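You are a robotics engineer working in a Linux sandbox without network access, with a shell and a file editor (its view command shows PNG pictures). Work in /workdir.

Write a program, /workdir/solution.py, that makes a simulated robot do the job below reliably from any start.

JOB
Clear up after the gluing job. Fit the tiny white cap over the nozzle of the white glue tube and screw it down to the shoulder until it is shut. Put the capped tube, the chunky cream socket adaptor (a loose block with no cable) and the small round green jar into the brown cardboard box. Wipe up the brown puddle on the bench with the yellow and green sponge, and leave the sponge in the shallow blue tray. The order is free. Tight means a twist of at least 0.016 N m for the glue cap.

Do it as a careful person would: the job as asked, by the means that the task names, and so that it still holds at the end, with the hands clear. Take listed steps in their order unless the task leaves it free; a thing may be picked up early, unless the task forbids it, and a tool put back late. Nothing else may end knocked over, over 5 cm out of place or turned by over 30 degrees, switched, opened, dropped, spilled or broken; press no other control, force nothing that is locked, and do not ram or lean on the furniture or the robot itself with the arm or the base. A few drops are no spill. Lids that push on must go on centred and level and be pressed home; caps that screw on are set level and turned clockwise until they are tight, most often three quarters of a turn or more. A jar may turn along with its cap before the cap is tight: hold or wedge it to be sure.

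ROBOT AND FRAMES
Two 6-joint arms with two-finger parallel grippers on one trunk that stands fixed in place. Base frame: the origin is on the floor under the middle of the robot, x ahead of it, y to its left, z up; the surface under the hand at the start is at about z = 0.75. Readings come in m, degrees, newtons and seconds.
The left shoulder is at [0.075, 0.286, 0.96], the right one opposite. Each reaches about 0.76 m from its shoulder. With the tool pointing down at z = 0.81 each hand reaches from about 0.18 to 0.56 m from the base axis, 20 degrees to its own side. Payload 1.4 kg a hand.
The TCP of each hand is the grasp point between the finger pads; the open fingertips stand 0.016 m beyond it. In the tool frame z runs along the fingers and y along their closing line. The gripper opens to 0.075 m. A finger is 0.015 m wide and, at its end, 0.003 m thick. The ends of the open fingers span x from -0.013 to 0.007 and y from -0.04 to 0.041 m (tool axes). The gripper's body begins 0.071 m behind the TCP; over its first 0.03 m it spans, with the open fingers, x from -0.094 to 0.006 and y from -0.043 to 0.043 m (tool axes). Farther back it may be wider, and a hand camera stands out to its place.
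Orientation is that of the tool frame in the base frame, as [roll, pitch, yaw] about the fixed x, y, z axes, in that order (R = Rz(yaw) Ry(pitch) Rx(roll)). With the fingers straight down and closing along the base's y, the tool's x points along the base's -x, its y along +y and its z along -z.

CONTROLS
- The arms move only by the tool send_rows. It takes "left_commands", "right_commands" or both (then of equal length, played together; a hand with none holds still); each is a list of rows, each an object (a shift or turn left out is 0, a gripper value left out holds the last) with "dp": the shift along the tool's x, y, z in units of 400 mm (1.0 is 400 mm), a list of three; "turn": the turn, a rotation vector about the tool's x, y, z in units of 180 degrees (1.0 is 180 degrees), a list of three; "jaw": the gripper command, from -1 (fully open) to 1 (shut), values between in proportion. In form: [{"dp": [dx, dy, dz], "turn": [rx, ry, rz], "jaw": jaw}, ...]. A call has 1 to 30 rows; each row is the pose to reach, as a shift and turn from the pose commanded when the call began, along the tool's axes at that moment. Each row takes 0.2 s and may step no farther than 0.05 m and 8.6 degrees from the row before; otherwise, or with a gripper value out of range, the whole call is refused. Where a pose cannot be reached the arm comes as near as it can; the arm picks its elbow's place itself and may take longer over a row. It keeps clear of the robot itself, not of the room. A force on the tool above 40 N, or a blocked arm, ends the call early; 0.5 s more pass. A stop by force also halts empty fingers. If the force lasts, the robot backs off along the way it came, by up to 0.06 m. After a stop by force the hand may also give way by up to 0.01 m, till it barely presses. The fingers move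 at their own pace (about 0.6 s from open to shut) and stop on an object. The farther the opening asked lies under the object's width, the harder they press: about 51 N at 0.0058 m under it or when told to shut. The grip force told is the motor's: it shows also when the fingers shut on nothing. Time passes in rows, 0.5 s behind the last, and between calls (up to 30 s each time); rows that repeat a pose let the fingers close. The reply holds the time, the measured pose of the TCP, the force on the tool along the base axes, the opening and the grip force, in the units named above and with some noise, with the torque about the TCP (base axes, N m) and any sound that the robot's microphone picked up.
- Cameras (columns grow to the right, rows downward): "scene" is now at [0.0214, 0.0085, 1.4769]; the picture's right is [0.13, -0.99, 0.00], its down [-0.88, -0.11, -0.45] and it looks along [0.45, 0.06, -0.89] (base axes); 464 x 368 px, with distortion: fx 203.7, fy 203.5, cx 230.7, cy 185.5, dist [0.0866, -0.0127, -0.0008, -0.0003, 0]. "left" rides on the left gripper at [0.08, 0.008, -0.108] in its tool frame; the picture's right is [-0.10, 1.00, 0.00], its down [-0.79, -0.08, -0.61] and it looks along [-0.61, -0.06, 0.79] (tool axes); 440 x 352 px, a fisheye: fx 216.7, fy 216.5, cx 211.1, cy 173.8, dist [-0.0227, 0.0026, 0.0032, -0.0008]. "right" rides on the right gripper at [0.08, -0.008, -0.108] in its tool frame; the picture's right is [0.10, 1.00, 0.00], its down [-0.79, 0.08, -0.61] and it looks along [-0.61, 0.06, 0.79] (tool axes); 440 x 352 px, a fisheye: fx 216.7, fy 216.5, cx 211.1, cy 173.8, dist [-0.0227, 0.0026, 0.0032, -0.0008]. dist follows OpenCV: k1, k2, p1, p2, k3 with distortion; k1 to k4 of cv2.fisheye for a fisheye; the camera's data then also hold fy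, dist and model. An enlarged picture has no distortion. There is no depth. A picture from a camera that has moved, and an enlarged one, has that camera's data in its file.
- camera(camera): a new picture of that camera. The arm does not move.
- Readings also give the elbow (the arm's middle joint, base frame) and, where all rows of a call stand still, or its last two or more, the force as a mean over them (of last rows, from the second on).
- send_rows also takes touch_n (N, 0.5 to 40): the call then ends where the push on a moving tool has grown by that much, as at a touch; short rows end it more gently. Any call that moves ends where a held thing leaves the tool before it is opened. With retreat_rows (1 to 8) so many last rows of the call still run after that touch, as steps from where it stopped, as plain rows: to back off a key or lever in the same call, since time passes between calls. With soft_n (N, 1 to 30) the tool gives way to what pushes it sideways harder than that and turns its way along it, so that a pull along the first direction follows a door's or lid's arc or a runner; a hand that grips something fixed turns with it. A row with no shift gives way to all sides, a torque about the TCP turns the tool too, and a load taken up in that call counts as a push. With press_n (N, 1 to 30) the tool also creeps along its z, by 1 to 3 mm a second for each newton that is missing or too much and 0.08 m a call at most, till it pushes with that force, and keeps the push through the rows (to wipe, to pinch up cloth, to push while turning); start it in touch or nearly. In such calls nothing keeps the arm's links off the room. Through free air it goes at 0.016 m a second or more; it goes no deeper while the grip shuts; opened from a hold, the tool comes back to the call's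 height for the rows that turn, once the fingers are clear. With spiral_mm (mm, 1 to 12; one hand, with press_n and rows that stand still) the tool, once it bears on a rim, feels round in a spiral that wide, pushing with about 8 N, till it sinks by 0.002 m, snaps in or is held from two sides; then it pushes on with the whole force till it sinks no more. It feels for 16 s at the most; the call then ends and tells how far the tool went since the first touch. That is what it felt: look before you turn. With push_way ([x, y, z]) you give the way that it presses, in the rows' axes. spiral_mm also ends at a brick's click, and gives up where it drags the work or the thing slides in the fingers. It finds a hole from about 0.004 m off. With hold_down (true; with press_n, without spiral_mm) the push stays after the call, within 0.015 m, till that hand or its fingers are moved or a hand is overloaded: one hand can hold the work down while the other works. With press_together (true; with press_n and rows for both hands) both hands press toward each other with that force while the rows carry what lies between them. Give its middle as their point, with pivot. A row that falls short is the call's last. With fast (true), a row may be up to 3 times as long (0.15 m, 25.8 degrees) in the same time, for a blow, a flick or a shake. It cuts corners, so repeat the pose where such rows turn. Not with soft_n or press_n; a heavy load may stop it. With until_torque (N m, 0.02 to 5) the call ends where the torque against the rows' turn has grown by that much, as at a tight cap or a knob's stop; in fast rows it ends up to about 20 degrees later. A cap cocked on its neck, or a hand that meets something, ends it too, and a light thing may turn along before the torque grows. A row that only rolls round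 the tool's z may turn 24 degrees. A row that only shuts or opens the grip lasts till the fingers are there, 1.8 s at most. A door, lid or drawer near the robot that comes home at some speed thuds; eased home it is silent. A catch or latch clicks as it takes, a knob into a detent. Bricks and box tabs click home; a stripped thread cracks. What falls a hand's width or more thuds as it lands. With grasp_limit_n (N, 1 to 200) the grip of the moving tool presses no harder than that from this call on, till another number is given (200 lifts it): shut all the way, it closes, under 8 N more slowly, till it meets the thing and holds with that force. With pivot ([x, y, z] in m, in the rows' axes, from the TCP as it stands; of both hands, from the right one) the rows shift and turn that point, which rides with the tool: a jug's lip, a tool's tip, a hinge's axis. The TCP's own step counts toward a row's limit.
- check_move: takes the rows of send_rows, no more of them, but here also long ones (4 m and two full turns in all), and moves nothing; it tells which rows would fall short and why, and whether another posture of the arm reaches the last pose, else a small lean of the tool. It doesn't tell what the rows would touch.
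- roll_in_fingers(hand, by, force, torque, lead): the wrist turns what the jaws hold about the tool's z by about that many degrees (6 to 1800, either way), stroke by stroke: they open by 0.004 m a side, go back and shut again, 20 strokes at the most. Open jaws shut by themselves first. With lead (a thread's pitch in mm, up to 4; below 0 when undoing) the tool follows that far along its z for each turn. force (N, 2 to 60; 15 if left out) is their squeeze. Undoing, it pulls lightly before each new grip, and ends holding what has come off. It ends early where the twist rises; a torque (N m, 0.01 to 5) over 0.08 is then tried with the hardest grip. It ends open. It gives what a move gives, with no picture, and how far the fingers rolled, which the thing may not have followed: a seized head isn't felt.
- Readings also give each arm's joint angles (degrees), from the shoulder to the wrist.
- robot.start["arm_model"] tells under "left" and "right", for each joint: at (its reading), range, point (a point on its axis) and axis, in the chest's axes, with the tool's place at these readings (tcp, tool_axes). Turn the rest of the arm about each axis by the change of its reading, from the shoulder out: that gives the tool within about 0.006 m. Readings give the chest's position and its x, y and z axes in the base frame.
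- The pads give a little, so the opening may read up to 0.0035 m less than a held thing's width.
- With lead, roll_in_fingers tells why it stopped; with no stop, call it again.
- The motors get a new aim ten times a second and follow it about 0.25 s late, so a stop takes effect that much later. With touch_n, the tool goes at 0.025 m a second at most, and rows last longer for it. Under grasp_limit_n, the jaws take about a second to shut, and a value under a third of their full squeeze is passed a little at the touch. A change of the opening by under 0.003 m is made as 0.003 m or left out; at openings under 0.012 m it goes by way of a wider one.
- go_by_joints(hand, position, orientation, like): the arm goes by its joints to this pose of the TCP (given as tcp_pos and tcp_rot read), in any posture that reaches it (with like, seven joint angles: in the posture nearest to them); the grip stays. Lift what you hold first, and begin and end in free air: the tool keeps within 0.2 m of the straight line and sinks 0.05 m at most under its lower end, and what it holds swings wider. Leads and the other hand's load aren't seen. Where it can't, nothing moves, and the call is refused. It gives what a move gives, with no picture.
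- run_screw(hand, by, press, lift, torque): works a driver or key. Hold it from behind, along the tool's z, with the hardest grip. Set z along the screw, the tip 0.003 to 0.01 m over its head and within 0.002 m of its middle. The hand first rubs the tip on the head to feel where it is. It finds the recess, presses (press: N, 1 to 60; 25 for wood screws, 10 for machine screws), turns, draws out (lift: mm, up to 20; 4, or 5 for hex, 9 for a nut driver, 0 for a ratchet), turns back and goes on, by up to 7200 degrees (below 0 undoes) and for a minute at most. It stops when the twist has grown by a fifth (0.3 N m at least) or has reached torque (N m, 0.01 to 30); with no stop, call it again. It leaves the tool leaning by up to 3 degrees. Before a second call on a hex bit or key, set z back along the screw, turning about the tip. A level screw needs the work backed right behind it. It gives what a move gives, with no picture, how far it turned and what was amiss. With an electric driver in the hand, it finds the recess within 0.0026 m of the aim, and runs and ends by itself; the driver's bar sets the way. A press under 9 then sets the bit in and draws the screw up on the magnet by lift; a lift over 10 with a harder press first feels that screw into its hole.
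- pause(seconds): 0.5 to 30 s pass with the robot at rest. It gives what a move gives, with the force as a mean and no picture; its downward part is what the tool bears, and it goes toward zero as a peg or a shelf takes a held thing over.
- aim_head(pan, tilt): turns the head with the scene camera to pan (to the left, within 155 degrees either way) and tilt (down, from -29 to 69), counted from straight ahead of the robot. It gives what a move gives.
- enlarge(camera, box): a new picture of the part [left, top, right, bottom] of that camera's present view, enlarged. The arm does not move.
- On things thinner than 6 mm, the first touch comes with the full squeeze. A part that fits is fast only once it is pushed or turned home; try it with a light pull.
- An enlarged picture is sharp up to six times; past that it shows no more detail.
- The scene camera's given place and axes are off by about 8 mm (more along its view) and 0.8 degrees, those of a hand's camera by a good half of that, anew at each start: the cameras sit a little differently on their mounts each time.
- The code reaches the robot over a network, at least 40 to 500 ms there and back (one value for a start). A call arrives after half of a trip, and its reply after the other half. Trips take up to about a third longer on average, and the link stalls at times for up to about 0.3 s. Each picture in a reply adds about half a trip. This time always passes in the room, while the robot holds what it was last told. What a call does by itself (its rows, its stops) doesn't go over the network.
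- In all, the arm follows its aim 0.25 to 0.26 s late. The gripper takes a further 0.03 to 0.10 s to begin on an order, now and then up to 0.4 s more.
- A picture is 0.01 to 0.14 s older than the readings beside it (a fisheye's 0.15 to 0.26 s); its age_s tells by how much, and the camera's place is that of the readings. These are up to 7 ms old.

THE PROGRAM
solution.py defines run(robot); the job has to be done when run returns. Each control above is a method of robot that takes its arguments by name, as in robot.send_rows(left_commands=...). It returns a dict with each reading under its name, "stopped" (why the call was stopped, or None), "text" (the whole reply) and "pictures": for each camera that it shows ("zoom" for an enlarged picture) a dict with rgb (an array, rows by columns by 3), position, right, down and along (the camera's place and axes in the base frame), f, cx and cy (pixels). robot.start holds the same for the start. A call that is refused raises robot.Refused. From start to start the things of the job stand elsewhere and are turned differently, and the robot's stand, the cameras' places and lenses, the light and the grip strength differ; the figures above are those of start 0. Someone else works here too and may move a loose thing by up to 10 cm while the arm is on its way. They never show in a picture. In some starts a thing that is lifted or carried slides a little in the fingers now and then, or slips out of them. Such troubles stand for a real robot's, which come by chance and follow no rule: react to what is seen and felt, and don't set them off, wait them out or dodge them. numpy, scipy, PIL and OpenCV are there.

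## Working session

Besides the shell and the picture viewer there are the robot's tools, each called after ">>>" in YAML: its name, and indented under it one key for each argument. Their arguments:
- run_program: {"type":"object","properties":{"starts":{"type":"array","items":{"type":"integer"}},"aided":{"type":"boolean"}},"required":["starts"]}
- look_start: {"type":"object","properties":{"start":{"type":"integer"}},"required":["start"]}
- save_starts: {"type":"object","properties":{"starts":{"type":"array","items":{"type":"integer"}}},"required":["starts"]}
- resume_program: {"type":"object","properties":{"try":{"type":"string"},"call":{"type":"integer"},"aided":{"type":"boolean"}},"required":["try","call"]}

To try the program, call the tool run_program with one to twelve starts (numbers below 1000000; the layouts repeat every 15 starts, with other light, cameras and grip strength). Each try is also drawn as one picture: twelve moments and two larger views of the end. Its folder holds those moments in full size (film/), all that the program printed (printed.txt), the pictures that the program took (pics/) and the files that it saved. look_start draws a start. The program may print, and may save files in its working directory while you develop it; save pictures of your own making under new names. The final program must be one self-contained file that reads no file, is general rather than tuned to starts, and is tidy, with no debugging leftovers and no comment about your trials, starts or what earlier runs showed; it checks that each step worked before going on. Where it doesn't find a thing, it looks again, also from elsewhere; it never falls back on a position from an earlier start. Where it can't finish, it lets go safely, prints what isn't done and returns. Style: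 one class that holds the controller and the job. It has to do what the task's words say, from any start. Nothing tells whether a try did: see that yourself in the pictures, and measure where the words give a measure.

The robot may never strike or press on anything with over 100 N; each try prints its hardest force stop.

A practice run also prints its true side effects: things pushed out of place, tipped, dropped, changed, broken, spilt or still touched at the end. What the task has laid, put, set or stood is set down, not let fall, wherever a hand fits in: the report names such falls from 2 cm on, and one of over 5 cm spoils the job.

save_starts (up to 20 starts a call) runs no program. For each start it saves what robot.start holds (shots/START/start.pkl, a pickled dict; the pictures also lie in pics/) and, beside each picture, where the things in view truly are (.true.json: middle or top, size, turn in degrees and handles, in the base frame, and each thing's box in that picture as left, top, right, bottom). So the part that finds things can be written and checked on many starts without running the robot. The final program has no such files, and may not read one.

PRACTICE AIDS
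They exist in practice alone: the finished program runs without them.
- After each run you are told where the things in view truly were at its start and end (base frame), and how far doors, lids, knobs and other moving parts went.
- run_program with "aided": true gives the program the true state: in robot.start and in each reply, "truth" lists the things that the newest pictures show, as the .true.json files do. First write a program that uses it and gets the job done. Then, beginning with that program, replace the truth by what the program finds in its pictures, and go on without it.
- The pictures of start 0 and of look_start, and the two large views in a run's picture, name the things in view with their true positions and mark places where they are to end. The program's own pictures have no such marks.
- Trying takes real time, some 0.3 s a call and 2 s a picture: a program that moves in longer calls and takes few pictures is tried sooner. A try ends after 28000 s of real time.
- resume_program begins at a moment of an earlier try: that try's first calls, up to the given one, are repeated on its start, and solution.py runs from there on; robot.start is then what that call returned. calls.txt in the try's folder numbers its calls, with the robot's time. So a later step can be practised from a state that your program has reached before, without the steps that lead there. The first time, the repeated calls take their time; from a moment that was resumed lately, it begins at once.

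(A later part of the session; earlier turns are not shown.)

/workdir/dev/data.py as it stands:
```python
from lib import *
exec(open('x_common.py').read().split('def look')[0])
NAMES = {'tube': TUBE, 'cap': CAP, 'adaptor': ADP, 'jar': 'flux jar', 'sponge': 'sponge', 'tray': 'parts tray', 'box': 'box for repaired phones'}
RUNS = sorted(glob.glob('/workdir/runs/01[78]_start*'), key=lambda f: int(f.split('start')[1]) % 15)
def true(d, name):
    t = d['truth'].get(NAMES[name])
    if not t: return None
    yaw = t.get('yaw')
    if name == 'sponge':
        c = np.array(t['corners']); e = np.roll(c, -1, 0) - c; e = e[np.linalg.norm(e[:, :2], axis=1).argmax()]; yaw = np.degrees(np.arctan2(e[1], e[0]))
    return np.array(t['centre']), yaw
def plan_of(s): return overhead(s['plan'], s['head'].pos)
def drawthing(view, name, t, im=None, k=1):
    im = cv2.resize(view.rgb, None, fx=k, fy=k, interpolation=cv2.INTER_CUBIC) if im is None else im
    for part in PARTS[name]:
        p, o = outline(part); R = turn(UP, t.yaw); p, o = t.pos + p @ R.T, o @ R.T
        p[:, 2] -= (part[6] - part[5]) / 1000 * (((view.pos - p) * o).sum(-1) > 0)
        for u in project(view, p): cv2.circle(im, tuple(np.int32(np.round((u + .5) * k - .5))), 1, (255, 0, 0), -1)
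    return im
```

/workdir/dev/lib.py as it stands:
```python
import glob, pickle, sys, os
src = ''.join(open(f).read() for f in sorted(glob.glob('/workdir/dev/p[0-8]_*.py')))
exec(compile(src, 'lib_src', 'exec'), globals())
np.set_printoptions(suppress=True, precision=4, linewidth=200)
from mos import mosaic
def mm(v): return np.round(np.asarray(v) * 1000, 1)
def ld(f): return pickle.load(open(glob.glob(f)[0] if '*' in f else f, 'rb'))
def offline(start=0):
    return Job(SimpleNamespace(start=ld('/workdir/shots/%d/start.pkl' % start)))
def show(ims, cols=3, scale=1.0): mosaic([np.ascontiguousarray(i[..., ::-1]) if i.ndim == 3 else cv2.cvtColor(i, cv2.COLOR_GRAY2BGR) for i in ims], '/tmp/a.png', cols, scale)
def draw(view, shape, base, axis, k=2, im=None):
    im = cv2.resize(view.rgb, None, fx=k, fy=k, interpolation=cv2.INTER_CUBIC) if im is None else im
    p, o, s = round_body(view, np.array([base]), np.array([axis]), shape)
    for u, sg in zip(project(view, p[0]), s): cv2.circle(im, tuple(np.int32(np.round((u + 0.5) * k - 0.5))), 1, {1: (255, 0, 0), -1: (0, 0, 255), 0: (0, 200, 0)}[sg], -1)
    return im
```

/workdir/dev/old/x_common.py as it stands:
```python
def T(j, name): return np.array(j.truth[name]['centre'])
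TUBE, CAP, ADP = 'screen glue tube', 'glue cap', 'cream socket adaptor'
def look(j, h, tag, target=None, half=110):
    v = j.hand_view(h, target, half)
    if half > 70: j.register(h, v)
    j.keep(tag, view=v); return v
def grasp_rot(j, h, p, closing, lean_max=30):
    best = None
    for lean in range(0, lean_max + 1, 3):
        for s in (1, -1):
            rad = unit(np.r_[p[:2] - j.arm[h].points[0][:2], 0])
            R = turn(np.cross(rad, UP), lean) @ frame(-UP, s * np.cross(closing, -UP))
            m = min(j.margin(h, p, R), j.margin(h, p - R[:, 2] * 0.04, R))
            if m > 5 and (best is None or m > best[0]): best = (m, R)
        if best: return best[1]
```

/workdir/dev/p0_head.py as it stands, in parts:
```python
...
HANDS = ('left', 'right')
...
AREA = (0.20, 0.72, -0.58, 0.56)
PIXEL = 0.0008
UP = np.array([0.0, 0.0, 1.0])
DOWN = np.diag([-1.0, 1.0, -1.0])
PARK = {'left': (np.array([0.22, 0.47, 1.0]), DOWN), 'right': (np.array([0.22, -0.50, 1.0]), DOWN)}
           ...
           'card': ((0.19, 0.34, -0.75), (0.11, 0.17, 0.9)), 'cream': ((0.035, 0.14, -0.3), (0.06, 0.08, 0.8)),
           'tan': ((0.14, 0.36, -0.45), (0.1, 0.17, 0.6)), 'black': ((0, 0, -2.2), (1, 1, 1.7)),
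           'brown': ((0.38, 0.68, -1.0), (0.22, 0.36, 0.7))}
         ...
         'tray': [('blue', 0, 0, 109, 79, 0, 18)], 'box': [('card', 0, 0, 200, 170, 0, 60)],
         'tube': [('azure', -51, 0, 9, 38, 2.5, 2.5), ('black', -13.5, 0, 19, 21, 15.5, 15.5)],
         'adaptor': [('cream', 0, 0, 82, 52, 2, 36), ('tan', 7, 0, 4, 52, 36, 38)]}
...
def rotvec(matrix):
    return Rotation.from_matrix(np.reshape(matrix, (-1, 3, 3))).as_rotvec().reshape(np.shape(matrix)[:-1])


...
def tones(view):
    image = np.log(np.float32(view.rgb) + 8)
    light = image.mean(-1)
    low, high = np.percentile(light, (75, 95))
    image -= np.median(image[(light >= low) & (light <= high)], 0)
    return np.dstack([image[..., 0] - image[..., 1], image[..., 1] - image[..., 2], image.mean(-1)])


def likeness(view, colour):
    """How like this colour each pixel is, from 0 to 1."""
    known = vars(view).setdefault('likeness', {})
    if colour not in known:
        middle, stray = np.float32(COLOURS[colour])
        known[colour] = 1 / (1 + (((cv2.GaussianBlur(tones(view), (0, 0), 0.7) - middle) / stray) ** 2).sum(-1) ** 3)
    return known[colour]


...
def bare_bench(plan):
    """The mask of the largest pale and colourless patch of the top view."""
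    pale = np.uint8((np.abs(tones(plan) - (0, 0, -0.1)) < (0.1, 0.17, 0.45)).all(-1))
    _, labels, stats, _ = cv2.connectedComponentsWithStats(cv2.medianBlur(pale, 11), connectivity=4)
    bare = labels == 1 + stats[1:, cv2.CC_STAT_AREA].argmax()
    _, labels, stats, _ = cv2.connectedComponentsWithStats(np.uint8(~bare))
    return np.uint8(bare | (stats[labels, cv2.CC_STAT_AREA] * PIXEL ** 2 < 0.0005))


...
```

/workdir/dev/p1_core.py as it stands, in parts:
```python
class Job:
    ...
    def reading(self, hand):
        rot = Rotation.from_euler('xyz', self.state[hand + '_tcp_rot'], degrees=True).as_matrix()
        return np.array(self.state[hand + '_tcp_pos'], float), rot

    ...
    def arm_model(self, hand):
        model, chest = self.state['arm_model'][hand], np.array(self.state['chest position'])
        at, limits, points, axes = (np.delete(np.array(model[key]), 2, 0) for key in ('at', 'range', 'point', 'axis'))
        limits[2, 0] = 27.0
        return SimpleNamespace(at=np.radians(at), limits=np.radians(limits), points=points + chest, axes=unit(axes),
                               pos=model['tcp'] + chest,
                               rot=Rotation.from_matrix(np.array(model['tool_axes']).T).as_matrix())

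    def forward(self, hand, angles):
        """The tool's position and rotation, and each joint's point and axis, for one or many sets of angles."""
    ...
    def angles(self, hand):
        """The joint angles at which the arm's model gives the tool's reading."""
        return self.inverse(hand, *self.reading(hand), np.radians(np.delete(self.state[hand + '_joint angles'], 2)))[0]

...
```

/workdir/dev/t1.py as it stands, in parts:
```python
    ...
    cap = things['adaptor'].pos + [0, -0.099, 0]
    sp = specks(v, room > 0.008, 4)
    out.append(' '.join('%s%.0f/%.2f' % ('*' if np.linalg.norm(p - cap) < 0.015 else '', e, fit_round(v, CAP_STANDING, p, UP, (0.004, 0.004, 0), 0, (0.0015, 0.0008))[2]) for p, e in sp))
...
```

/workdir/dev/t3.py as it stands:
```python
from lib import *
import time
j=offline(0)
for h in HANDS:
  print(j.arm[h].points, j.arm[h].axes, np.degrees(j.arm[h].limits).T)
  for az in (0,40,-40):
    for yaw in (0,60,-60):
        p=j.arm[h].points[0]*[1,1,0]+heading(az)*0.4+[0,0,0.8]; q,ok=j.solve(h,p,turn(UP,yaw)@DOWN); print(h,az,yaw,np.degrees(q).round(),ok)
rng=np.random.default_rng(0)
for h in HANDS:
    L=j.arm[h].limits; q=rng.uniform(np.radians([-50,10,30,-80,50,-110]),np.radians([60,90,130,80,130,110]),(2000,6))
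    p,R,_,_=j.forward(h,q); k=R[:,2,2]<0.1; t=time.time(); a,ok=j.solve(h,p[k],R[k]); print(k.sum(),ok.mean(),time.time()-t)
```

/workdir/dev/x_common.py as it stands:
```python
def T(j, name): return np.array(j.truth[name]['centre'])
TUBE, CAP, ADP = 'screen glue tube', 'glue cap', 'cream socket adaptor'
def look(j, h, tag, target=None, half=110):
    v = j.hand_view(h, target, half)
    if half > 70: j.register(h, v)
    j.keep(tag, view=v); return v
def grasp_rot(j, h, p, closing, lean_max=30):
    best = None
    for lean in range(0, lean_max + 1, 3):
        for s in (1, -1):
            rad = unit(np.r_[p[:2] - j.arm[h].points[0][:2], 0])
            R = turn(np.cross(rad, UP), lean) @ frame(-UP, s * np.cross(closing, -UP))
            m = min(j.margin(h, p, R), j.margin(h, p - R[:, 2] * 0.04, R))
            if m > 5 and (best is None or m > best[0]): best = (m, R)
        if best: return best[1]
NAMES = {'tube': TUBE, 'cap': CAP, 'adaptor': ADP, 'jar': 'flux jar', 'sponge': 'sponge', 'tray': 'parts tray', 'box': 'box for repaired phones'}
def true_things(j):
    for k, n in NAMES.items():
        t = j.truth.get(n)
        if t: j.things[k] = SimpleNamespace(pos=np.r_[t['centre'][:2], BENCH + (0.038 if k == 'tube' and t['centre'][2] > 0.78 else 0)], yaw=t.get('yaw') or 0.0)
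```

View /tmp/a.png

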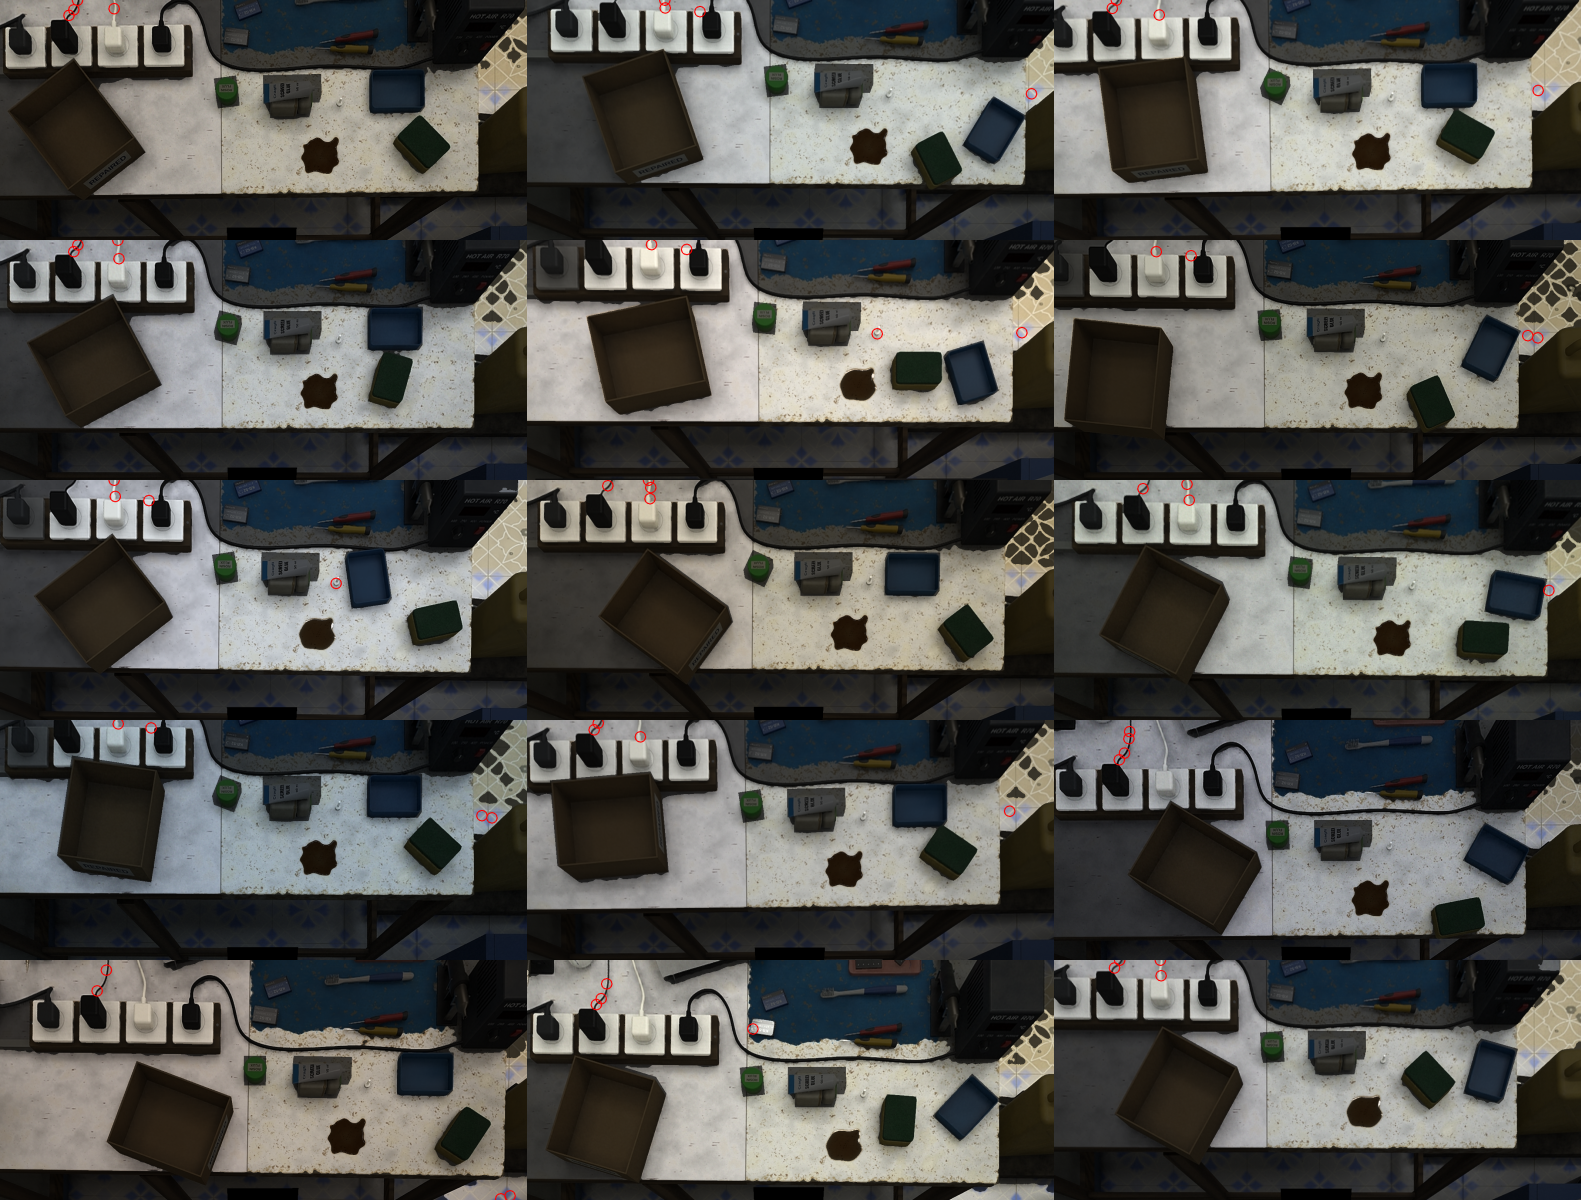

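```bash
cd /workdir/dev; python3 - <<'E'
s = open('p0_head.py').read()
s = s.replace("('black', -13.5", "('print', -13.5").replace(" 'black': ((0, 0, -2.2), (1, 1, 1.7)),", "")
s = s.replace('''    if colour not in known:
''', '''    if colour == 'print' and colour not in known:
        strokes = cv2.morphologyEx(tones(view)[..., 2], cv2.MORPH_BLACKHAT, np.ones((7, 7)))
        known[colour] = cv2.morphologyEx(np.clip(strokes * 3 - 0.6, 0, 1), cv2.MORPH_CLOSE, np.ones((9, 9)))
    if colour not in known:
''')
s = s.replace('''< (0.1, 0.17, 0.45)).all(-1))
''', '''< (0.1, 0.14, 0.45)).all(-1))
    pale[:round((AREA[1] - REACH) / PIXEL)] = 0
''').replace("PIXEL = 0.0008\n", "PIXEL = 0.0008\nREACH = 0.6\n")
open('p0_head.py', 'w').write(s)
E
sed -i 's/specks(v, room > 0.008, 4)/specks(v, room > 0.008, 5)/; s/^        if name not in (.tube., .tray.): continue/        if name != "tube": continue/' t1.py; python3 t1.py
```

```text
15 tub  -8  -8  1 q0.86/0.27 h -0.0  0.1 -2 0.48|low 0.36|45/0.35 45/0.42 29/0.49 22/0.38 *20/0.90 3s
t1 tub  13  -7  1 q0.85/0.27 h  2.1  1.2  1 0.50|low 0.39|46/0.30 30/0.33 *24/0.78 22/0.42 18/0.30 3s
17 tub   4   1  2 q0.81/0.28 h -0.4  1.7 -1 0.42|low 0.34|46/0.37 37/0.27 *28/0.84 21/0.44 18/0.46 3s
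18 tub  -0  -7  1 q0.85/0.30 h  1.1 -0.3 -1 0.48|low 0.34|47/0.43 45/0.36 33/0.54 *29/0.86 27/0.40 3s
19 tub  18  19  0 q0.84/0.28 h  1.2  1.9  1 0.48|low 0.37|41/0.31 *27/0.82 17/0.36 17/0.47 16/0.25 3s
20 tub   4  14  1 q0.87/0.34 h  0.7  0.3  0 0.84|low 0.41|46/0.41 45/0.34 *40/0.89 35/0.54 22/0.40 3s
21 tub  -3  -4  0 q0.86/0.31 h -0.2  0.8 -1 0.47|low 0.32|*51/0.94 47/0.42 44/0.34 36/0.51 26/0.39 3s
22 tub  -3 -16  1 q0.85/0.23 h  1.6 -0.1  0 0.77|low 0.46|45/0.40 42/0.32 26/0.43 24/0.43 *22/0.89 3s
23 tub -12   2  0 q0.80/0.25 h  0.7  0.2  1 0.81|low 0.43|81/0.45 44/0.32 *26/0.85 23/0.48 19/0.31 3s
t9 tub -20  -6  1 q0.83/0.24 h  0.3  0.3  0 0.78|low 0.50|51/0.32 50/0.39 *43/0.89 28/0.35 27/0.44 3s
25 tub   5  -2  2 q0.85/0.25 h  0.9  0.2 -1 0.44|low 0.33|44/0.38 39/0.30 23/0.47 *22/0.86 22/0.48 3s
26 tub  -7  -0  1 q0.85/0.28 h -1.3  0.6 -2 0.50|low 0.36|52/0.37 49/0.39 *44/0.83 41/0.48 32/0.47 3s
12 tub  -0 -17  0 q0.85/0.27 h -0.7  0.5 -1 0.53|low 0.37|182/0.24 160/0.30 47/0.37 *31/0.90 27/0.53 3s
28 tub -22  -3  1 q0.86/0.24 h -1.0 -0.0 -2 0.51|low 0.34|45/0.37 44/0.35 25/0.42 *22/0.89 21/0.17 3s
29 tub   0  12  1 q0.83/0.34 h -1.4  0.7 -2 0.47|low 0.37|45/0.38 39/0.30 26/0.15 26/0.24 23/0.50 3s
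```

```bash
cd /workdir/dev; grep -h "out of reach" -r ../runs/*/printed.txt | cut -c1-420 | head -3; cat > t2.py <<'E'
from data import *
res = {k: [] for k in ('tool', 'base', 'joint', 'none')}; allp = []
for r in RUNS:
    ds = [ld(r + '/k*_%s.pkl' % n) for n in ('puddle', 'tube', 'cap', 'sponge', 'tray')]
    j = offline(0); j.state.update(ds[0]['state']); j.arm = {h: j.arm_model(h) for h in HANDS}
    Hs, ys, last = [], [], None
    sig = np.r_[np.radians([1, 1, 1.5, 3, 3, 3]), [0.012, 0.012, 0.008], np.radians([0.8] * 3), np.radians([0.6] * 3)]
    for d in ds:
        j.state.update(d['state']); p, R = j.reading('right'); P, Q = d['pose']['right']
        at, _, pts, ax = j.forward('right', j.angles('right'))
        H = np.zeros((6, 15)); H[:3, :6] = np.cross(ax, at - pts).T; H[3:, :6] = ax.T; H[:3, 6:9] = np.eye(3); H[3:, 9:12] = np.eye(3); H[3:, 12:] = R
        y = np.r_[P - p, rotvec(Q @ R.T)]
        if last is not None:
            if np.abs(P - p - last[0]).max() < 1e-9: continue
            W = np.tile([1 / 0.002] * 3 + [1 / 0.006] * 3, len(Hs))
            x = np.linalg.lstsq(np.r_[np.concatenate(Hs) * W[:, None], np.diag(1 / sig)], np.r_[np.concatenate(ys) * W, np.zeros(15)], rcond=None)[0]
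            res['joint'].append(y - H @ x); res['none'].append(y)
            res['tool'].append(np.r_[P - p - last[0], rotvec(Q @ (R @ last[1]).T)])
            res['base'].append(y - ys[-1])
        Hs.append(H); ys.append(y); last = P - p, R.T @ Q
    allp.append(x)
for k, v in res.items():
    v = np.array(v); print(k, len(v), mm(v[:, :3].std(0)), np.degrees(v[:, 3:].std(0)).round(2), 'max', mm(np.abs(v[:, :3]).max(0)), np.degrees(np.abs(v[:, 3:]).max(0)).round(1))
allp = np.array(allp); print(np.degrees(allp[:, :6]).round(1))
E
python3 t2.py
```

```text
    TEXT ['left hand out of reach, approached as far as the arm can: row 7 (row 7: joint 4 at its end (1 is at the shoulder); short by 0.012 m and 4.0 degrees)']
tool 60 [3.4 4.1 2.3] [1.87 1.83 0.45] max [10.6 12.8  7.5] [5.2 7.2 1.2]
base 60 [3.4 4.1 2.3] [0.95 0.66 0.38] max [10.6 12.8  7.5] [3.4 1.8 0.9]
joint 60 [3.  2.9 1.4] [0.49 0.49 0.26] max [9.1 8.2 3.9] [1.3 1.5 0.7]
none 60 [11.2 10.9  3.4] [1.45 1.79 2.11] max [26.9 30.6 10. ] [5.5 4.8 5.2]
[[ 1.1  0.4 -0.4  1.8  1.8 -2.2]
 [-0.6 -0.4 -0.1  2.  -0.1  1.9]
 [ 0.2 -0.2 -0.4 -0.  -0.1  0.2]
 [ 0.3  0.3 -0.3  1.7  1.  -1.8]
 [ 0.2 -0.3  0.1  1.4  0.4  1.2]
 [-0.3 -0.4 -0.1 -0.6 -0.5  1.3]
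 [ 0.8 -0.1  0.5  5.2  2.4  0.3]
 [ 0.4 -0.4 -0.   1.6  1.   1. ]
 [-0.4 -0.4  0.5  0.9 -0.6  0.5]
 [-0.1  0.5 -0.7  3.4 -0.7  0.7]
 [ 0.5  0.1  0.1  1.5 -0.5 -0.1]
 [ 0.3  0.1  0.1 -0.4 -0.8 -3.9]
 [-0.9  0.1  0.4  1.6 -1.1  1.3]
 [ 0.8 -0.  -0.6 -2.6  0.3  2.5]
 [ 0.4 -0.1  0.1  1.8  0.9  0.3]]
```

```bash
cd /workdir/dev; python3 - <<'E'
s = open('t2.py').read()
s = s.replace("np.radians([0.6] * 3)]", "np.radians([0.6] * 3), [SC, SC, SC/2, SC/2]]").replace("np.zeros((6, 15))", "np.zeros((6, 19))").replace("H[3:, 12:] = R", "H[3:, 12:15] = R; H[0, 15] = p[0] - 0.45; H[1, 16] = p[1]; H[0, 17] = p[1]; H[1, 18] = p[0] - 0.45; H[:3, 12:15] = np.cross(R.T, p - (p + R @ [0.08, 0, -0.108])).T * CM").replace("np.zeros(15)", "np.zeros(19)")
s = "import sys; SC=float(sys.argv[1]); CM=float(sys.argv[2])\n" + s.replace("allp = np.array(allp); print(np.degrees(allp[:, :6]).round(1))", "")
open('t3.py', 'w').write(s)
E
python3 t3.py 0.02 0 | grep joint; python3 t3.py 0.02 1 | grep joint;  python3 t3.py 0.00001 1 | grep joint
```

```text
joint 60 [2.7 2.5 1.4] [0.5  0.48 0.26] max [9.2 6.2 3.9] [1.3 1.5 0.7]
joint 60 [2.7 2.6 1.4] [0.51 0.47 0.26] max [9.2 6.8 4. ] [1.3 1.4 0.8]
joint 60 [3.  2.8 1.4] [0.51 0.48 0.27] max [9.2 7.1 4. ] [1.3 1.5 0.8]
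```

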